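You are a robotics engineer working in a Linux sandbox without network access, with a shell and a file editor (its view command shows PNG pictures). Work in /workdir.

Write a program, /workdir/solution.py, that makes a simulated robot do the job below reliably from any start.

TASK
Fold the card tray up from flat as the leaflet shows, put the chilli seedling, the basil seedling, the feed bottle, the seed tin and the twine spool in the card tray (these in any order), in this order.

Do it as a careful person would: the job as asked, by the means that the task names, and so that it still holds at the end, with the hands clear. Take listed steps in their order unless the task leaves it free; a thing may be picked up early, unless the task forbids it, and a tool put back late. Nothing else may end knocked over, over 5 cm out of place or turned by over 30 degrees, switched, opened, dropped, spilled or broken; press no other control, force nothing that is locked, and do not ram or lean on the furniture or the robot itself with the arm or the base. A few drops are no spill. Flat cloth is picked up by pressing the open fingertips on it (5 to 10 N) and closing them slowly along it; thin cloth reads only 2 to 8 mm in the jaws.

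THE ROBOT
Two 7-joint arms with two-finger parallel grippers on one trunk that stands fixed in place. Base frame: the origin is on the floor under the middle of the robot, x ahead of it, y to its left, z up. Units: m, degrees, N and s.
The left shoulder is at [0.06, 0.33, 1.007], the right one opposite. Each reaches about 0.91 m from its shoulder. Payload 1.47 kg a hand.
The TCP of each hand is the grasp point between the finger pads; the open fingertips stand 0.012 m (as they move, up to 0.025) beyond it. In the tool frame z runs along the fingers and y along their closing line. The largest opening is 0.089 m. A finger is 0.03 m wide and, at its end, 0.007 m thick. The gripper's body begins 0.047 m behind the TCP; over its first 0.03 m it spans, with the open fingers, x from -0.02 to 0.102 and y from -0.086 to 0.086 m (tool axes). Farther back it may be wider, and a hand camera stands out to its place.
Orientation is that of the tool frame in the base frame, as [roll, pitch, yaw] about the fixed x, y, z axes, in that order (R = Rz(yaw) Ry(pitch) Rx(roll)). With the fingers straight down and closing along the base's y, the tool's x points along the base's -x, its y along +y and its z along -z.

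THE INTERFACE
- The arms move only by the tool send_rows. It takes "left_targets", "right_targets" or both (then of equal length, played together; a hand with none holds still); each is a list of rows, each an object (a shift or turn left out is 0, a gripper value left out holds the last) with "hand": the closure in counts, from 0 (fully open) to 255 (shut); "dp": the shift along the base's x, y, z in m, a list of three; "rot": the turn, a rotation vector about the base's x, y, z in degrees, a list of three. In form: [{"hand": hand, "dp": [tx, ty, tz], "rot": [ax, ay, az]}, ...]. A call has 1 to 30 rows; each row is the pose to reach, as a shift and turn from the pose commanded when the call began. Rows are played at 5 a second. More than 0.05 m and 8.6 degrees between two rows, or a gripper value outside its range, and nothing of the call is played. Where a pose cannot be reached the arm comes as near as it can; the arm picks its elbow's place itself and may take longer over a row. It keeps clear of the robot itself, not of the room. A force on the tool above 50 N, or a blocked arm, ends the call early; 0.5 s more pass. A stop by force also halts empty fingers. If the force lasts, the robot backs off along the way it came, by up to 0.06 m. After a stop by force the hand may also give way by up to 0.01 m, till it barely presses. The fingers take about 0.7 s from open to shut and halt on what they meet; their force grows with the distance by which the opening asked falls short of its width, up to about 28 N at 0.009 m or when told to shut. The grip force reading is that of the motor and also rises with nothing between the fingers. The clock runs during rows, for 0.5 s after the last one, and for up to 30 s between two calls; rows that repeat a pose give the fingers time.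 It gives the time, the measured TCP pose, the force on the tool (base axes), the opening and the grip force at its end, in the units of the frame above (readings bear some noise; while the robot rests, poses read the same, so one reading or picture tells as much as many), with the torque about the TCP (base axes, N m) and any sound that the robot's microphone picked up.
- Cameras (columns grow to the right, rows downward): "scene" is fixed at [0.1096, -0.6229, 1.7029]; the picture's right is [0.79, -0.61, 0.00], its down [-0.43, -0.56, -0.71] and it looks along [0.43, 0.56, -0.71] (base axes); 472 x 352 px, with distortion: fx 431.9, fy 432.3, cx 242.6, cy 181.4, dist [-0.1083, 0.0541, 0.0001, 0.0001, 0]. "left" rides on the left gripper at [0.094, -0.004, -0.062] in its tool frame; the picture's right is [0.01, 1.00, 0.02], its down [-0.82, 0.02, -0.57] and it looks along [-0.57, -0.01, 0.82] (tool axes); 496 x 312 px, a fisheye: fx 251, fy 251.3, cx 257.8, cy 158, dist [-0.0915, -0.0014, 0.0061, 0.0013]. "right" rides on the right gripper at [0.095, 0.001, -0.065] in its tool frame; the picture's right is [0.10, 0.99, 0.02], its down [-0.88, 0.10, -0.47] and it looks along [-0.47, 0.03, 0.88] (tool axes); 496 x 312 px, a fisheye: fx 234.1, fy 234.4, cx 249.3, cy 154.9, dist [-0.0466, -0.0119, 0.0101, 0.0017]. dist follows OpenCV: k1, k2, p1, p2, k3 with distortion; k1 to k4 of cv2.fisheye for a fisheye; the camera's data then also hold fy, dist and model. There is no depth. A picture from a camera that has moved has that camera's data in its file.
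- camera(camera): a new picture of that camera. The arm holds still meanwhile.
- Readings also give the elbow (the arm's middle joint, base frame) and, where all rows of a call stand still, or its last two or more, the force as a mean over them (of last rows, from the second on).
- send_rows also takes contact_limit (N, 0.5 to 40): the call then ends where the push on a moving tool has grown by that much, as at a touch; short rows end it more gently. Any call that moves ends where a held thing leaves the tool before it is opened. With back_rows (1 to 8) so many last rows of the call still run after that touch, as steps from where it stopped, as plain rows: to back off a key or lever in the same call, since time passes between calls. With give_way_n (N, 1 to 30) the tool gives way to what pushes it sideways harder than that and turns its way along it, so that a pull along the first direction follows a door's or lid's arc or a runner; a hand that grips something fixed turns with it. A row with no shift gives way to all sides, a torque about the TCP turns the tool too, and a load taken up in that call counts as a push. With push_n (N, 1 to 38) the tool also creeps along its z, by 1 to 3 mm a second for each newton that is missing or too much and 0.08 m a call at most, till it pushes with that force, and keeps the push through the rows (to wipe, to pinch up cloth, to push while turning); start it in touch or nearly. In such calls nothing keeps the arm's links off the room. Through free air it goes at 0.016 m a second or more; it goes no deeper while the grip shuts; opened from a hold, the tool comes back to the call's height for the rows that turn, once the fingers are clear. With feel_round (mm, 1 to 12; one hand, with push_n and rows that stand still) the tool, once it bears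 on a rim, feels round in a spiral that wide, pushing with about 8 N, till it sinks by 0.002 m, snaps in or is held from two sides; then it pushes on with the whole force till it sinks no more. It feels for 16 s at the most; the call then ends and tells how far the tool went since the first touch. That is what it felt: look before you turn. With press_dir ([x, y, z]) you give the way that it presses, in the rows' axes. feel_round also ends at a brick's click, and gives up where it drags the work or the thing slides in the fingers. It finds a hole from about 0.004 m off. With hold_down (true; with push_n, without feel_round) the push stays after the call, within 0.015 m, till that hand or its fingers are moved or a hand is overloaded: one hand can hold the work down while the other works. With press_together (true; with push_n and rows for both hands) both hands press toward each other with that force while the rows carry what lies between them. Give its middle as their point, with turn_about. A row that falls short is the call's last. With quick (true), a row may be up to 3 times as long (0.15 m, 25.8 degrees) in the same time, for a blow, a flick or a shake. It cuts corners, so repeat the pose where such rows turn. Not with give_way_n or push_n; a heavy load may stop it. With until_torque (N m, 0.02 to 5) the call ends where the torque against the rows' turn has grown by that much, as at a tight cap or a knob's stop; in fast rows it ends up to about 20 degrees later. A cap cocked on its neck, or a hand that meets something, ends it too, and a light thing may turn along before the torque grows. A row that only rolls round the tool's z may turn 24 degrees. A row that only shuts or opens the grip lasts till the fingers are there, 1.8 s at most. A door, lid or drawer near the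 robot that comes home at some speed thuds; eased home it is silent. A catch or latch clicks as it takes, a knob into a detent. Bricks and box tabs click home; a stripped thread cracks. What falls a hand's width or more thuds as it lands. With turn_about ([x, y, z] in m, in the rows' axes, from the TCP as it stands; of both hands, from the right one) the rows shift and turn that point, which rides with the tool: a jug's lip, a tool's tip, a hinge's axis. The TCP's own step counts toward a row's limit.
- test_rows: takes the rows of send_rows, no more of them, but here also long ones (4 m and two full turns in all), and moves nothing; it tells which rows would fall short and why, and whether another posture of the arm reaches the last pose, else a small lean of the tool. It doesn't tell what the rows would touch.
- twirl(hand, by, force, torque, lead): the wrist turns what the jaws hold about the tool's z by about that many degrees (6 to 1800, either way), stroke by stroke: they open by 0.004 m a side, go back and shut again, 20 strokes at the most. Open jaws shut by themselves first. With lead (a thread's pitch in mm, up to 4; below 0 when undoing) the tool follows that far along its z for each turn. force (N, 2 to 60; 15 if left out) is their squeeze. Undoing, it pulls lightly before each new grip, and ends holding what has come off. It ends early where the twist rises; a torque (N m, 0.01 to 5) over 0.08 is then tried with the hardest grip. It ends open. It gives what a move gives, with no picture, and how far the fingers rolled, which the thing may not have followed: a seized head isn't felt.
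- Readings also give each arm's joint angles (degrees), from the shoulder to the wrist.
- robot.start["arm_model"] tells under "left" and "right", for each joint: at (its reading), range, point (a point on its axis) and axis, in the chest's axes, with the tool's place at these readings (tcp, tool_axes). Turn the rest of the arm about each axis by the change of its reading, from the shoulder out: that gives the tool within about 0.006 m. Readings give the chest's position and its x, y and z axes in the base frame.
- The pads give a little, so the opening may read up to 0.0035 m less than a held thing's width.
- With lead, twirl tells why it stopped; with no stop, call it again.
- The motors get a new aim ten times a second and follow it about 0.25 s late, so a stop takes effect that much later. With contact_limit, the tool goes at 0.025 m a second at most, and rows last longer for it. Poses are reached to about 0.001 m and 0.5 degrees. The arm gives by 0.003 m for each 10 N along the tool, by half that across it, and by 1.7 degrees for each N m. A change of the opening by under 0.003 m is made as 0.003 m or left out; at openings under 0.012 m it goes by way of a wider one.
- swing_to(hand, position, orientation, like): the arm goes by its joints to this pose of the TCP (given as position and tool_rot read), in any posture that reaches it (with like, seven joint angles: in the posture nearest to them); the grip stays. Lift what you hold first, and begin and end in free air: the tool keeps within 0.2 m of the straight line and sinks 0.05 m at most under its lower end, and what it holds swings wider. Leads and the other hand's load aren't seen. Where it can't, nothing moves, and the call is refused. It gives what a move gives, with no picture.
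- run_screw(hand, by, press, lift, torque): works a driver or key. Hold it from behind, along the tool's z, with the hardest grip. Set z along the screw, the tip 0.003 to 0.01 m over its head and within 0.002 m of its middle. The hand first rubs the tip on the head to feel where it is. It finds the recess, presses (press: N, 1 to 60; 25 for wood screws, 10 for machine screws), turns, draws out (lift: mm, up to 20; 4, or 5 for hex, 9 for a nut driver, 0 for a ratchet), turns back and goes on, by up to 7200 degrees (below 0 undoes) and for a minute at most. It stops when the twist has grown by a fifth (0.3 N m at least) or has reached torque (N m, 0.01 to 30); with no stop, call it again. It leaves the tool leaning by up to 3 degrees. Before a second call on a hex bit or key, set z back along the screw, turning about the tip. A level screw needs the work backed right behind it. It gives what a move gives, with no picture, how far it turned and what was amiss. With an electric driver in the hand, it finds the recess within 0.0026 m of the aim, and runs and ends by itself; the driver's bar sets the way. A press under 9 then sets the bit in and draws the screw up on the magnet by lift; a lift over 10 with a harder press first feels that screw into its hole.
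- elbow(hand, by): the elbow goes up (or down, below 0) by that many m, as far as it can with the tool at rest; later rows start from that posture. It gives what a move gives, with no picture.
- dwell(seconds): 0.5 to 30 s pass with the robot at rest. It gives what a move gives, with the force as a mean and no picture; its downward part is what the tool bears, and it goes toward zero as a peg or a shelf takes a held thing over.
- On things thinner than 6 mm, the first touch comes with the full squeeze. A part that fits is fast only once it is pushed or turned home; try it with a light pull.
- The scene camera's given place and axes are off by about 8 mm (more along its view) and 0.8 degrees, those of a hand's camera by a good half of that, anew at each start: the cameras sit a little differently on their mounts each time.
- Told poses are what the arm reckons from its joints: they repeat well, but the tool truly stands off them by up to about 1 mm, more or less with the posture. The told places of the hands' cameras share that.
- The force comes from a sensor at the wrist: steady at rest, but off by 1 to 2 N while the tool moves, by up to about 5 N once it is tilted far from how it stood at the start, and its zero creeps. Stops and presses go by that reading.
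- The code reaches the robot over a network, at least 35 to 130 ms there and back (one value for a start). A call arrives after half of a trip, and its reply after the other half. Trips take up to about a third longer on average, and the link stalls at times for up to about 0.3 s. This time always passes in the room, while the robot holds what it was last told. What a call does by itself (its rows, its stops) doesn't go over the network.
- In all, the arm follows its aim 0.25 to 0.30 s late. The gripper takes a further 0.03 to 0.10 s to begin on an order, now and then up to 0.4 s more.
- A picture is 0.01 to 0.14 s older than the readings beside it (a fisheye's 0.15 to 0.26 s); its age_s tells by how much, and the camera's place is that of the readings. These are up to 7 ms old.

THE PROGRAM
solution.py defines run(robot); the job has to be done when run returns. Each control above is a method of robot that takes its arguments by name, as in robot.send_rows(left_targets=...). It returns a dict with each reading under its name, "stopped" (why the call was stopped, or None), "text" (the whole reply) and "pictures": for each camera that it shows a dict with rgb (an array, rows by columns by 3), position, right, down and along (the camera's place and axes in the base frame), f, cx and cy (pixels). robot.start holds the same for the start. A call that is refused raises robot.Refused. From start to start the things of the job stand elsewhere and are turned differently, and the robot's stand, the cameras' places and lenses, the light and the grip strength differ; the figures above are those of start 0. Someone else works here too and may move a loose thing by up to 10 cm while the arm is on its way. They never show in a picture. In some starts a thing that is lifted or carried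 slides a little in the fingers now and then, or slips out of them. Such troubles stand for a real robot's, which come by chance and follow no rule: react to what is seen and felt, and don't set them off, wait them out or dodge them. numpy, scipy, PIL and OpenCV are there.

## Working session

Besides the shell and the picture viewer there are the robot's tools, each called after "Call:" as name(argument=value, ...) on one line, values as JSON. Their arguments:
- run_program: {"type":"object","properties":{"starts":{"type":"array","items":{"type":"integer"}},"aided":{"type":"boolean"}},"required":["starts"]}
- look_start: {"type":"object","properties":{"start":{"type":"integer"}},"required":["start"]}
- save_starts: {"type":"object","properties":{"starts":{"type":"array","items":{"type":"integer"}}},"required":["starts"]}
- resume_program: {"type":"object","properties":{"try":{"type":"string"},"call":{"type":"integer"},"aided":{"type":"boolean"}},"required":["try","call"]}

Start 0 reads:
clock: 0.0
left_position: [0.4342, 0.1596, 1.0474]
left_tool_rot: [180.0, 0.0, -180.0]
left_ft_force: [0.0, 0.0, 0.0]
left_ft_torque: [0.0, 0.0, 0.0]
left_width: 0.0889
left_finger_force: 0.2
left_joint angles: [50.6, -14.5, -23.1, 117.5, -5.8, 75.9, -150.4]
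left_elbow: [0.0592, 0.3631, 1.3029]
right_position: [0.4551, -0.6619, 0.9799]
right_tool_rot: [-180.0, 0.0, 180.0]
right_ft_force: [0.0, 0.0, 0.0]
right_ft_torque: [0.0, 0.0, 0.0]
right_width: 0.0889
right_finger_force: 0.0
right_joint angles: [-31.0, 8.5, -9.7, 104.6, 1.5, 67.0, 138.8]
right_elbow: [0.1359, -0.386, 1.2889]
chest position: [-0.0, -0.0002, 1.0071]
chest axes: [[1.0, 0.0, 0.0], [0.0, 1.0, 0.0], [0.0, 0.0, 1.0]]
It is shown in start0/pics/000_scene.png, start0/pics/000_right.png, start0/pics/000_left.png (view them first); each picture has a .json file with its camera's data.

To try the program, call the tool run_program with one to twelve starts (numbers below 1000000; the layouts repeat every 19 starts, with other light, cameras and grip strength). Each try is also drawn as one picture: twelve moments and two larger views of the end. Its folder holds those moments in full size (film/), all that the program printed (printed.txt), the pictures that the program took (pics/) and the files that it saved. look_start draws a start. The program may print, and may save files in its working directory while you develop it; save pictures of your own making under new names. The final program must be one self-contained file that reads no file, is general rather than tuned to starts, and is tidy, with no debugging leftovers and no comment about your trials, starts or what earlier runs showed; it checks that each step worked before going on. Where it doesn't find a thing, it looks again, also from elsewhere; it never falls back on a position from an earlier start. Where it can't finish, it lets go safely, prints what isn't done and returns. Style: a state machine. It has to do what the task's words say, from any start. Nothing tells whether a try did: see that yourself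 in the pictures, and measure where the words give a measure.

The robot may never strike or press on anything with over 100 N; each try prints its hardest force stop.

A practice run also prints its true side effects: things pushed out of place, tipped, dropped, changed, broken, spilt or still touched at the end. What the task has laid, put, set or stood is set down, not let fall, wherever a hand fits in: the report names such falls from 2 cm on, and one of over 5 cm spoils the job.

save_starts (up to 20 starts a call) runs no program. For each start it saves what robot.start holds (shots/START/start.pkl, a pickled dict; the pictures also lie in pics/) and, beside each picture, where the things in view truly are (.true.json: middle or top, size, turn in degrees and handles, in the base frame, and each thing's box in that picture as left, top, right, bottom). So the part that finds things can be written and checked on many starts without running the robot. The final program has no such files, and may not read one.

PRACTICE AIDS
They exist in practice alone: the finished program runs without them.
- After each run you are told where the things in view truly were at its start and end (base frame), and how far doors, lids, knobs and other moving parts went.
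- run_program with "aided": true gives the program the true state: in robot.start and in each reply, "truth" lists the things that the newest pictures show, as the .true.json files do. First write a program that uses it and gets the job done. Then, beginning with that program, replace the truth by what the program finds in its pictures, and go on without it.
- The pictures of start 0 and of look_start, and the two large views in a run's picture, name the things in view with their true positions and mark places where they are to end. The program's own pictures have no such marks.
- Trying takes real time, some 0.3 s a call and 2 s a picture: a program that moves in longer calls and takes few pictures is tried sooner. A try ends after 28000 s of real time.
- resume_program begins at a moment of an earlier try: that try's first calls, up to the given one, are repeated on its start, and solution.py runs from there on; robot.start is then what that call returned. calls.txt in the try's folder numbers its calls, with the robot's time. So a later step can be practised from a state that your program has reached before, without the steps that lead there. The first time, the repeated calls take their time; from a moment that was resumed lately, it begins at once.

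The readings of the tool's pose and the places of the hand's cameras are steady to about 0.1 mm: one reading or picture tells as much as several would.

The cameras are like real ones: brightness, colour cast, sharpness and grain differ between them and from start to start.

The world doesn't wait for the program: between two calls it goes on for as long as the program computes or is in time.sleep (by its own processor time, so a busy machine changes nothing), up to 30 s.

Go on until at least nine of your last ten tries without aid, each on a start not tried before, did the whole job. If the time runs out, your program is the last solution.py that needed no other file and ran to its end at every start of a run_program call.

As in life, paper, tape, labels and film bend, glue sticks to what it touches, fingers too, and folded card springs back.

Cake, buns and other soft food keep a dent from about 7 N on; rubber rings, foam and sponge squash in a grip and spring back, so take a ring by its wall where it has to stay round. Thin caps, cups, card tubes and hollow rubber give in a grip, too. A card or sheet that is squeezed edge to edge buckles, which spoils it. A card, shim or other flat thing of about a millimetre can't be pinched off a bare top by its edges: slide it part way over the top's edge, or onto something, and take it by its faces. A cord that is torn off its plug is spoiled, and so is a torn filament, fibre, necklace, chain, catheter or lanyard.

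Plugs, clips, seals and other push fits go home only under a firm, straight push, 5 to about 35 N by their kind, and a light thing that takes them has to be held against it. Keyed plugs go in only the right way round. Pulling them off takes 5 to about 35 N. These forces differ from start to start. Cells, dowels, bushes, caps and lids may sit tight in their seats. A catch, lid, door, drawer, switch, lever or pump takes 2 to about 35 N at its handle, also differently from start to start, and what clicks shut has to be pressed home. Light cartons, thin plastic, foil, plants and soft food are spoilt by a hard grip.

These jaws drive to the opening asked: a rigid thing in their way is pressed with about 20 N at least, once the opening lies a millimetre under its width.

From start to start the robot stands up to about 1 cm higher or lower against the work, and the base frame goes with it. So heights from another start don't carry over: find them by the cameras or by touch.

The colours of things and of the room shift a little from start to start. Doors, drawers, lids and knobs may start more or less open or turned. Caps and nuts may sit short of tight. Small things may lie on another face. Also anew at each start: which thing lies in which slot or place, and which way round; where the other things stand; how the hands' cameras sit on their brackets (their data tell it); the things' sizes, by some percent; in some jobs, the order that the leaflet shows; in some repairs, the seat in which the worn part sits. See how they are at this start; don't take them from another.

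```bash
cd /workdir; ls -laR . | head -50; cat start0/pics/*.json; nproc; free -g; python3 -c "import cv2, scipy, numpy; print(cv2.__version__, scipy.__version__, numpy.__version__)"; pip list 2>/dev/null
```

```text
.:
total 16
drwxr-xr-x  4 agent agent 4096 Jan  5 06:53 .
drwxr-xr-x 22 root  root  4096 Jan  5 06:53 ..
drwxr-xr-x  2 agent agent 4096 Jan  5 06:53 pics
drwxr-xr-x  3 agent agent 4096 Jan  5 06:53 start0

./pics:
total 8
drwxr-xr-x 2 agent agent 4096 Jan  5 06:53 .
drwxr-xr-x 4 agent agent 4096 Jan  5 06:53 ..

./start0:
total 12
drwxr-xr-x 3 agent agent 4096 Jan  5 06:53 .
drwxr-xr-x 4 agent agent 4096 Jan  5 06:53 ..
drwxr-xr-x 2 agent agent 4096 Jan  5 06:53 pics

./start0/pics:
total 768
drwxr-xr-x 2 agent agent   4096 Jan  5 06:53 .
drwxr-xr-x 3 agent agent   4096 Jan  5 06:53 ..
-rw-r--r-- 1 agent agent    275 Jan  1  1970 000_left.json
-rw-r--r-- 1 agent agent 239421 Jan  1  1970 000_left.png
-rw-r--r-- 1 agent agent    274 Jan  1  1970 000_right.json
-rw-r--r-- 1 agent agent 250896 Jan  1  1970 000_right.png
-rw-r--r-- 1 agent agent    277 Jan  1  1970 000_scene.json
-rw-r--r-- 1 agent agent 268587 Jan  1  1970 000_scene.png
{"position": [0.342, 0.1573, 1.1085], "right": [-0.0146, 0.9996, -0.0238], "down": [0.8233, 0.0256, 0.567], "along": [0.5675, -0.0113, -0.8233], "f": 251.0, "cx": 257.8, "cy": 158.0, "fy": 251.3, "dist": [-0.0915, -0.0014, 0.0061, 0.0013], "model": "fisheye", "age_s": 0.187}{"position": [0.3597, -0.6612, 1.0446], "right": [-0.1, 0.9947, -0.0211], "down": [0.8746, 0.0981, 0.4748], "along": [0.4744, 0.0289, -0.8799], "f": 234.1, "cx": 249.3, "cy": 154.9, "fy": 234.4, "dist": [-0.0466, -0.0119, 0.0101, 0.0017], "model": "fisheye", "age_s": 0.164}{"position": [0.1096, -0.6229, 1.7029], "right": [0.7906, -0.6124, 0.0], "down": [-0.4325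, -0.5584, -0.7079], "along": [0.4335, 0.5597, -0.7063], "f": 431.9, "cx": 242.6, "cy": 181.4, "fy": 432.3, "dist": [-0.1083, 0.0541, 0.0001, 0.0001, 0], "model": "radial", "age_s": 0.035}2
               total        used        free      shared  buff/cache   available
Mem:               3           0           3           0           0           3
Swap:              0           0           0
4.12.0 1.16.1 2.3.5
```

View /workdir/start0/pics/000_scene.png

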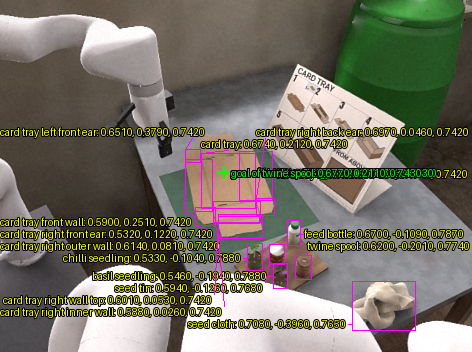

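View /workdir/start0/pics/000_right.png

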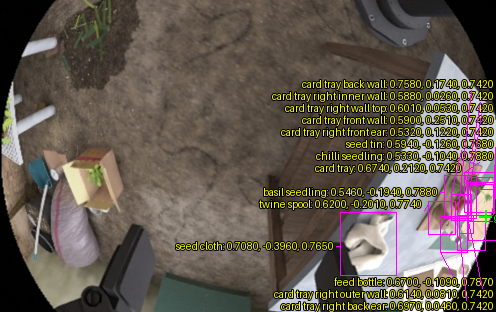

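View /workdir/start0/pics/000_left.png

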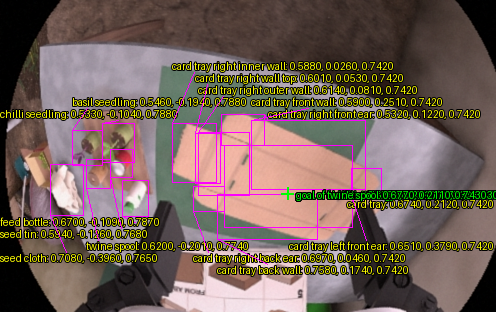

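Call:
save_starts(starts=[0,1,2,3,4,5,6,7,8,9,10,11,12,13,14,15,16,17,18])

```text
shots/0: start.pkl, pics/000_scene.true.json, pics/000_right.true.json, pics/000_left.true.json
shots/1: start.pkl, pics/000_scene.true.json, pics/000_right.true.json, pics/000_left.true.json
shots/2: start.pkl, pics/000_scene.true.json, pics/000_right.true.json, pics/000_left.true.json
shots/3: start.pkl, pics/000_scene.true.json, pics/000_right.true.json, pics/000_left.true.json
shots/4: start.pkl, pics/000_scene.true.json, pics/000_right.true.json, pics/000_left.true.json
shots/5: start.pkl, pics/000_scene.true.json, pics/000_right.true.json, pics/000_left.true.json
shots/6: start.pkl, pics/000_scene.true.json, pics/000_right.true.json, pics/000_left.true.json
shots/7: start.pkl, pics/000_scene.true.json, pics/000_right.true.json, pics/000_left.true.json
shots/8: start.pkl, pics/000_scene.true.json, pics/000_right.true.json, pics/000_left.true.json
shots/9: start.pkl, pics/000_scene.true.json, pics/000_right.true.json, pics/000_left.true.json
shots/10: start.pkl, pics/000_scene.true.json, pics/000_right.true.json, pics/000_left.true.json
shots/11: start.pkl, pics/000_scene.true.json, pics/000_right.true.json, pics/000_left.true.json
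shots/12: start.pkl, pics/000_scene.true.json, pics/000_right.true.json, pics/000_left.true.json
shots/13: start.pkl, pics/000_scene.true.json, pics/000_right.true.json, pics/000_left.true.json
shots/14: start.pkl, pics/000_scene.true.json, pics/000_right.true.json, pics/000_left.true.json
shots/15: start.pkl, pics/000_scene.true.json, pics/000_right.true.json, pics/000_left.true.json
shots/16: start.pkl, pics/000_scene.true.json, pics/000_right.true.json, pics/000_left.true.json
shots/17: start.pkl, pics/000_scene.true.json, pics/000_right.true.json, pics/000_left.true.json
shots/18: start.pkl, pics/000_scene.true.json, pics/000_right.true.json, pics/000_left.true.json
```

```bash
cd /workdir; ls shots/0 shots/0/pics; cat shots/0/pics/000_scene.true.json; echo; cat shots/0/pics/000_left.true.json; echo; python3 -c "
import pickle
d=pickle.load(open('shots/0/start.pkl','rb'))
for k,v in d.items():
    if k!='pictures': print(k,':',v)
for c,p in d['pictures'].items():
    print(c,{k:(v if k!='rgb' else v.shape) for k,v in p.items()})
"
```

```text
shots/0:
pics
start.pkl

shots/0/pics:
000_left.json
000_left.png
000_left.true.json
000_right.json
000_right.png
000_right.true.json
000_scene.json
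000_scene.png
000_scene.true.json
{"time_s": 0.0, "things": [{"name": "card tray", "centre": [0.674, 0.212, 0.742], "size": [0.232, 0.129, 0.003], "yaw": -115.0, "tilt": 0, "foot_top_z": [0.74, 0.743], "box": [201, 153, 255, 208]}, {"name": "chilli seedling", "centre": [0.533, -0.104, 0.788], "size": [0.038, 0.039, 0.079], "yaw": -71.0, "tilt": 0, "foot_top_z": [0.748, 0.827], "box": [247, 243, 262, 270]}, {"name": "card tray inside", "top": [0.677, 0.211, 0.743], "size": [0.188, 0.102], "yaw": -115.0}, {"name": "basil seedling", "centre": [0.546, -0.194, 0.788], "size": [0.038, 0.039, 0.079], "yaw": -173.0, "tilt": 0, "foot_top_z": [0.748, 0.827], "box": [273, 263, 287, 288]}, {"name": "feed bottle", "centre": [0.67, -0.109, 0.787], "size": [0.033, 0.033, 0.077], "yaw": 93.0, "tilt": 0, "foot_top_z": [0.748, 0.825], "box": [287, 220, 300, 245]}, {"name": "seed tin", "centre": [0.594, -0.126, 0.768], "size": [0.038, 0.038, 0.04], "yaw": -28.0, "tilt": 0, "foot_top_z": [0.748, 0.788], "box": [269, 244, 284, 264]}, {"name": "twine spool", "centre": [0.62, -0.201, 0.774], "size": [0.039, 0.039, 0.052], "yaw": 152.0, "tilt": 0, "foot_top_z": [0.748, 0.8], "box": [295, 255, 311, 279]}, {"name": "card tray right front ear", "centre": [0.532, 0.122, 0.742], "handles": [[0.526, 0.098, 0.742]], "moves": "turns", "axis": [-0.91, 0.42, 0.0], "pivot": [0.542, 0.149, 0.742], "now": 0.0, "shut_open": [90.0, 0.0], "box": [195, 207, 215, 225]}, {"name": "card tray front wall", "centre": [0.59, 0.251, 0.742], "moves": "turns", "axis": [0.42, 0.91, 0.0], "pivot": [0.615, 0.239, 0.742], "now": 0.0, "shut_open": [90.0, 0.0], "box": [185, 159, 212, 211]}, {"name": "card tray right outer wall", "centre": [0.614, 0.081, 0.742], "moves": "turns", "axis": [-0.91, 0.42, 0.0], "pivot": [0.625, 0.107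, 0.742], "now": 0.0, "shut_open": [90.0, 0.0], "box": [213, 201, 260, 222]}, {"name": "card tray right wall top", "centre": [0.601, 0.053, 0.742], "moves": "turns", "axis": [-0.91, 0.42, 0.0], "pivot": [0.602, 0.057, 0.742], "now": 0.0, "shut_open": [90.0, 0.0], "box": [218, 214, 259, 223]}, {"name": "card tray right inner wall", "centre": [0.588, 0.026, 0.742], "handles": [[0.58, 0.008, 0.742]], "moves": "turns", "axis": [-0.91, 0.42, 0.0], "pivot": [0.599, 0.05, 0.742], "now": 0.0, "shut_open": [90.0, 0.0], "box": [218, 216, 262, 238]}, {"name": "card tray right back ear", "centre": [0.697, 0.046, 0.742], "handles": [[0.683, 0.025, 0.742]], "moves": "turns", "axis": [-0.91, 0.42, 0.0], "pivot": [0.711, 0.071, 0.742], "now": 0.0, "shut_open": [90.0, 0.0], "box": [256, 198, 274, 215]}, {"name": "seed cloth", "centre": [0.708, -0.396, 0.765], "corners": [[0.649, -0.428, 0.748], [0.794, -0.435, 0.741], [0.77, -0.363, 0.754], [0.617, -0.353, 0.754]], "top_z": 0.814, "own_corners": [[0.617, -0.353, 0.754], [0.682, -0.398, 0.741], [0.794, -0.435, 0.741], [0.711, -0.355, 0.779]], "lies_open": 0.14, "box": [352, 281, 415, 330]}, {"name": "card tray left front ear", "centre": [0.651, 0.379, 0.742], "handles": [[0.665, 0.399, 0.742]], "moves": "turns", "axis": [0.91, -0.42, 0.0], "pivot": [0.637, 0.354, 0.742], "now": 0.0, "shut_open": [90.0, 0.0], "box": [185, 149, 200, 162]}, {"name": "card tray back wall", "centre": [0.758, 0.174, 0.742], "moves": "turns", "axis": [-0.42, -0.91, 0.0], "pivot": [0.733, 0.185, 0.742], "now": 0.0, "shut_open": [90.0, 0.0], "box": [239, 151, 272, 200]}]}
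{"time_s": 0.0, "things": [{"name": "card tray", "centre": [0.674, 0.212, 0.742], "size": [0.232, 0.129, 0.003], "yaw": -115.0, "tilt": 0, "foot_top_z": [0.74, 0.743], "box": [224, 145, 352, 227]}, {"name": "chilli seedling", "centre": [0.533, -0.104, 0.788], "size": [0.038, 0.039, 0.079], "yaw": -71.0, "tilt": 0, "foot_top_z": [0.748, 0.827], "box": [102, 123, 134, 162]}, {"name": "card tray inside", "top": [0.677, 0.211, 0.743], "size": [0.188, 0.102], "yaw": -115.0}, {"name": "basil seedling", "centre": [0.546, -0.194, 0.788], "size": [0.038, 0.039, 0.079], "yaw": -173.0, "tilt": 0, "foot_top_z": [0.748, 0.827], "box": [72, 130, 102, 165]}, {"name": "feed bottle", "centre": [0.67, -0.109, 0.787], "size": [0.033, 0.033, 0.077], "yaw": 93.0, "tilt": 0, "foot_top_z": [0.748, 0.825], "box": [122, 180, 148, 216]}, {"name": "seed tin", "centre": [0.594, -0.126, 0.768], "size": [0.038, 0.038, 0.04], "yaw": -28.0, "tilt": 0, "foot_top_z": [0.748, 0.788], "box": [110, 149, 132, 177]}, {"name": "twine spool", "centre": [0.62, -0.201, 0.774], "size": [0.039, 0.039, 0.052], "yaw": 152.0, "tilt": 0, "foot_top_z": [0.748, 0.8], "box": [86, 159, 110, 188]}, {"name": "card tray right front ear", "centre": [0.532, 0.122, 0.742], "handles": [[0.526, 0.098, 0.742]], "moves": "turns", "axis": [-0.91, 0.42, 0.0], "pivot": [0.542, 0.149, 0.742], "now": 0.0, "shut_open": [90.0, 0.0], "box": [221, 114, 264, 145]}, {"name": "card tray front wall", "centre": [0.59, 0.251, 0.742], "moves": "turns", "axis": [0.42, 0.91, 0.0], "pivot": [0.615, 0.239, 0.742], "now": 0.0, "shut_open": [90.0, 0.0], "box": [251, 120, 365, 189]}, {"name": "card tray right outer wall", "centre": [0.614, 0.081, 0.742], "moves": "turns", "axis": [-0.91, 0.42, 0.0], "pivot": [0.625, 0.107, 0.742], "now": 0.0, "shut_open":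 [90.0, 0.0], "box": [198, 132, 249, 195]}, {"name": "card tray right wall top", "centre": [0.601, 0.053, 0.742], "moves": "turns", "axis": [-0.91, 0.42, 0.0], "pivot": [0.602, 0.057, 0.742], "now": 0.0, "shut_open": [90.0, 0.0], "box": [195, 133, 220, 183]}, {"name": "card tray right inner wall", "centre": [0.588, 0.026, 0.742], "handles": [[0.58, 0.008, 0.742]], "moves": "turns", "axis": [-0.91, 0.42, 0.0], "pivot": [0.599, 0.05, 0.742], "now": 0.0, "shut_open": [90.0, 0.0], "box": [172, 123, 216, 182]}, {"name": "card tray right back ear", "centre": [0.697, 0.046, 0.742], "handles": [[0.683, 0.025, 0.742]], "moves": "turns", "axis": [-0.91, 0.42, 0.0], "pivot": [0.711, 0.071, 0.742], "now": 0.0, "shut_open": [90.0, 0.0], "box": [193, 186, 224, 211]}, {"name": "seed cloth", "centre": [0.708, -0.396, 0.765], "corners": [[0.649, -0.428, 0.748], [0.794, -0.435, 0.741], [0.77, -0.363, 0.754], [0.617, -0.353, 0.754]], "top_z": 0.814, "own_corners": [[0.617, -0.353, 0.754], [0.682, -0.398, 0.741], [0.794, -0.435, 0.741], [0.711, -0.355, 0.779]], "lies_open": 0.14, "box": [50, 164, 83, 215]}, {"name": "card tray left front ear", "centre": [0.651, 0.379, 0.742], "handles": [[0.665, 0.399, 0.742]], "moves": "turns", "axis": [0.91, -0.42, 0.0], "pivot": [0.637, 0.354, 0.742], "now": 0.0, "shut_open": [90.0, 0.0], "box": [351, 168, 381, 195]}, {"name": "card tray back wall", "centre": [0.758, 0.174, 0.742], "moves": "turns", "axis": [-0.42, -0.91, 0.0], "pivot": [0.733, 0.185, 0.742], "now": 0.0, "shut_open": [90.0, 0.0], "box": [217, 194, 317, 239]}]}
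stopped : None
text : clock: 0.0
left_position: [0.4342, 0.1596, 1.0474]
left_tool_rot: [180.0, 0.0, -180.0]
left_ft_force: [0.0, 0.0, 0.0]
left_ft_torque: [0.0, 0.0, 0.0]
left_width: 0.0889
left_finger_force: 0.2
left_joint angles: [50.6, -14.5, -23.1, 117.5, -5.8, 75.9, -150.4]
left_elbow: [0.0592, 0.3631, 1.3029]
right_position: [0.4551, -0.6619, 0.9799]
right_tool_rot: [-180.0, 0.0, 180.0]
right_ft_force: [0.0, 0.0, 0.0]
right_ft_torque: [0.0, 0.0, 0.0]
right_width: 0.0889
right_finger_force: 0.0
right_joint angles: [-31.0, 8.5, -9.7, 104.6, 1.5, 67.0, 138.8]
right_elbow: [0.1359, -0.386, 1.2889]
chest position: [-0.0, -0.0002, 1.0071]
chest axes: [[1.0, 0.0, 0.0], [0.0, 1.0, 0.0], [0.0, 0.0, 1.0]]
clock : 0.0
left_position : [0.4342, 0.1596, 1.0474]
left_tool_rot : [180.0, 0.0, -180.0]
left_ft_force : [0.0, 0.0, 0.0]
left_ft_torque : [0.0, 0.0, 0.0]
left_width : 0.0889
left_finger_force : 0.2
left_joint angles : [50.6, -14.5, -23.1, 117.5, -5.8, 75.9, -150.4]
left_elbow : [0.0592, 0.3631, 1.3029]
right_position : [0.4551, -0.6619, 0.9799]
right_tool_rot : [-180.0, 0.0, 180.0]
right_ft_force : [0.0, 0.0, 0.0]
right_ft_torque : [0.0, 0.0, 0.0]
right_width : 0.0889
right_finger_force : 0.0
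right_joint angles : [-31.0, 8.5, -9.7, 104.6, 1.5, 67.0, 138.8]
right_elbow : [0.1359, -0.386, 1.2889]
chest position : [-0.0, -0.0002, 1.0071]
chest axes : [[1.0, 0.0, 0.0], [0.0, 1.0, 0.0], [0.0, 0.0, 1.0]]
arm_model : {'left': {'at': [50.56, -14.46, -23.06, 117.54, -5.78, 75.85, -150.41], 'range': [[-175.0, 175.0], [-116.0, 118.0], [-175.0, 175.0], [-3.0, 181.0], [-175.0, 175.0], [-95.0, 178.0], [-175.0, 175.0]], 'point': [[0.06, 0.33, 0.0], [0.06, 0.33, 0.0], [0.0135, 0.3865, 0.2837], [0.0591, 0.3635, 0.2958], [0.3682, 0.1971, 0.287], [0.3682, 0.1971, 0.287], [0.4344, 0.1595, 0.1901]], 'axis': [[0.0, 0.0, -1.0], [0.7723, 0.6353, 0.0], [0.1587, -0.1929, -0.9683], [0.4696, 0.8774, -0.0978], [-0.8435, 0.4786, 0.2439], [0.4935, 0.8698, -0.0002], [-0.0004, 0.0004, 1.0]], 'slides': [False, False, False, False, False, False, False], 'tcp': [0.4344, 0.1595, 0.0403], 'tool_axes': [[-1.0, -0.0003, -0.0004], [-0.0003, 1.0, -0.0004], [0.0004, -0.0004, -1.0]]}, 'right': {'at': [-30.99, 8.5, -9.66, 104.61, 1.54, 67.05, 138.81], 'range': [[-175.0, 175.0], [-116.0, 118.0], [-175.0, 175.0], [-3.0, 181.0], [-175.0, 175.0], [-95.0, 178.0], [-175.0, 175.0]], 'point': [[0.06, -0.33, 0.0], [0.06, -0.33, 0.0], [0.0971, -0.3523, 0.2898], [0.1365, -0.3862, 0.2821], [0.398, -0.612, 0.2197], [0.398, -0.612, 0.2197], [0.4552, -0.662, 0.1227]], 'axis': [[0.0, 0.0, 1.0], [0.5149, 0.8573, 0.0], [0.1267, -0.0761, 0.989], [0.6499, 0.7596, -0.0248], [0.6932, -0.6058, -0.3905], [0.658, 0.753, -0.0001], [-0.0005, 0.0003, -1.0]], 'slides': [False, False, False, False, False, False, False], 'tcp': [0.4551, -0.662, -0.0271], 'tool_axes': [[-1.0, -0.0008, 0.0005], [-0.0008, 1.0, 0.0003], [-0.0005, 0.0003, -1.0]]}}
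scene {'position': array([ 0.1096, -0.6229,  1.7029]), 'right': array([ 0.7906, -0.6124,  0.    ]), 'down': array([-0.4325, -0.5584, -0.7079]), 'along': array([ 0.4335,  0.5597, -0.7063]), 'f': 431.9, 'cx': 242.6, 'cy': 181.4, 'fy': 432.3, 'dist': array([-1.083e-01,  5.410e-02,  1.000e-04,  1.000e-04,  0.000e+00]), 'model': 'radial', 'age_s': 0.035, 'rgb': (352, 472, 3)}
right {'position': array([ 0.3597, -0.6612,  1.0446]), 'right': array([-0.1   ,  0.9947, -0.0211]), 'down': array([0.8746, 0.0981, 0.4748]), 'along': array([ 0.4744,  0.0289, -0.8799]), 'f': 234.1, 'cx': 249.3, 'cy': 154.9, 'fy': 234.4, 'dist': array([-0.0466, -0.0119,  0.0101,  0.0017]), 'model': 'fisheye', 'age_s': 0.164, 'rgb': (312, 496, 3)}
left {'position': array([0.342 , 0.1573, 1.1085]), 'right': array([-0.0146,  0.9996, -0.0238]), 'down': array([0.8233, 0.0256, 0.567 ]), 'along': array([ 0.5675, -0.0113, -0.8233]), 'f': 251.0, 'cx': 257.8, 'cy': 158.0, 'fy': 251.3, 'dist': array([-0.0915, -0.0014,  0.0061,  0.0013]), 'model': 'fisheye', 'age_s': 0.187, 'rgb': (312, 496, 3)}
```

```bash
cd /workdir; mkdir -p v; python3 -c "
import pickle,cv2,numpy as np
d=pickle.load(open('shots/0/start.pkl','rb'))
for c,p in d['pictures'].items():
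    cv2.imwrite('v/s0_%s.png'%c,cv2.resize(p['rgb'][:,:,::-1],None,fx=3,fy=3,interpolation=cv2.INTER_CUBIC))
ims=[]
for s in range(19):
    d=pickle.load(open('shots/%d/start.pkl'%s,'rb'))
    im=d['pictures']['scene']['rgb'][:,:,::-1].copy()
    print(s,im.shape,[ (c,p['rgb'].shape,p['f'],p.get('model')) for c,p in d['pictures'].items()],d['pictures']['scene']['position'])
    im=cv2.resize(im,(472,352))
    cv2.putText(im,str(s),(5,25),0,0.9,(0,255,255),2)
    ims.append(im)
ims.append(ims[0]*0)
cv2.imwrite('v/all_a.png',np.vstack([np.hstack(ims[i*4:i*4+4]) for i in range(3)]))
cv2.imwrite('v/all_b.png',np.vstack([np.hstack(ims[i*4:i*4+4]) for i in range(3,5)]))
"
```

```text
0 (352, 472, 3) [('scene', (352, 472, 3), 431.9, 'radial'), ('right', (312, 496, 3), 234.1, 'fisheye'), ('left', (312, 496, 3), 251.0, 'fisheye')] [ 0.1096 -0.6229  1.7029]
1 (352, 472, 3) [('scene', (352, 472, 3), 388.0, 'radial'), ('right', (312, 496, 3), 255.4, 'fisheye'), ('left', (312, 496, 3), 255.9, 'fisheye')] [0.2622 0.694  1.4181]
2 (352, 472, 3) [('scene', (352, 472, 3), 428.7, 'radial'), ('right', (312, 496, 3), 241.9, 'fisheye'), ('left', (312, 496, 3), 234.3, 'fisheye')] [-0.086  -0.2627  1.4493]
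3 (352, 472, 3) [('scene', (352, 472, 3), 438.5, 'radial'), ('right', (312, 496, 3), 258.3, 'fisheye'), ('left', (312, 496, 3), 261.0, 'fisheye')] [ 0.3289 -0.6192  1.3646]
4 (352, 472, 3) [('scene', (352, 472, 3), 316.7, 'radial'), ('right', (312, 496, 3), 228.1, 'fisheye'), ('left', (312, 496, 3), 243.1, 'fisheye')] [0.3278 0.6774 1.566 ]
5 (352, 472, 3) [('scene', (352, 472, 3), 389.9, 'radial'), ('right', (312, 496, 3), 235.4, 'fisheye'), ('left', (312, 496, 3), 248.7, 'fisheye')] [0.2834 0.6944 1.47  ]
6 (352, 472, 3) [('scene', (352, 472, 3), 370.8, 'radial'), ('right', (312, 496, 3), 266.0, 'fisheye'), ('left', (312, 496, 3), 235.8, 'fisheye')] [-0.1182  0.3428  1.5225]
7 (352, 472, 3) [('scene', (352, 472, 3), 348.0, 'radial'), ('right', (312, 496, 3), 238.7, 'fisheye'), ('left', (312, 496, 3), 243.8, 'fisheye')] [ 0.074  -0.2726  1.6046]
8 (352, 472, 3) [('scene', (352, 472, 3), 423.4, 'radial'), ('right', (312, 496, 3), 245.4, 'fisheye'), ('left', (312, 496, 3), 254.0, 'fisheye')] [ 0.4006 -0.6248  1.3756]
9 (352, 472, 3) [('scene', (352, 472, 3), 358.5, 'radial'), ('right', (312, 496, 3), 267.8, 'fisheye'), ('left', (312, 496, 3), 259.9, 'fisheye')] [ 0.3579 -0.4095  1.6316]
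10 (352, 472, 3) [('scene', (352, 472, 3), 372.1, 'radial'), ('right', (312, 496, 3), 258.5, 'fisheye'), ('left', (312, 496, 3), 238.4, 'fisheye')] [0.3358 0.6444 1.5225]
11 (352, 472, 3) [('scene', (352, 472, 3), 324.6, 'radial'), ('right', (312, 496, 3), 246.2, 'fisheye'), ('left', (312, 496, 3), 236.9, 'fisheye')] [0.3867 0.7046 1.4844]
12 (352, 472, 3) [('scene', (352, 472, 3), 431.9, 'radial'), ('right', (312, 496, 3), 246.7, 'fisheye'), ('left', (312, 496, 3), 238.9, 'fisheye')] [-0.0098 -0.1161  2.0179]
13 (352, 472, 3) [('scene', (352, 472, 3), 356.9, 'radial'), ('right', (312, 496, 3), 242.0, 'fisheye'), ('left', (312, 496, 3), 255.8, 'fisheye')] [ 0.0495 -0.2627  1.5845]
14 (352, 472, 3) [('scene', (352, 472, 3), 388.3, 'radial'), ('right', (312, 496, 3), 244.3, 'fisheye'), ('left', (312, 496, 3), 253.1, 'fisheye')] [0.1138 0.1784 1.6965]
15 (352, 472, 3) [('scene', (352, 472, 3), 410.3, 'radial'), ('right', (312, 496, 3), 265.0, 'fisheye'), ('left', (312, 496, 3), 243.3, 'fisheye')] [0.2197 0.7225 1.3753]
16 (352, 472, 3) [('scene', (352, 472, 3), 440.6, 'radial'), ('right', (312, 496, 3), 252.1, 'fisheye'), ('left', (312, 496, 3), 240.5, 'fisheye')] [ 0.1059 -0.8404  1.5952]
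17 (352, 472, 3) [('scene', (352, 472, 3), 436.2, 'radial'), ('right', (312, 496, 3), 257.0, 'fisheye'), ('left', (312, 496, 3), 252.8, 'fisheye')] [ 0.3405 -0.3635  2.0188]
18 (352, 472, 3) [('scene', (352, 472, 3), 453.9, 'radial'), ('right', (312, 496, 3), 260.7, 'fisheye'), ('left', (312, 496, 3), 241.2, 'fisheye')] [ 0.1057 -0.9371  2.089 ]
```

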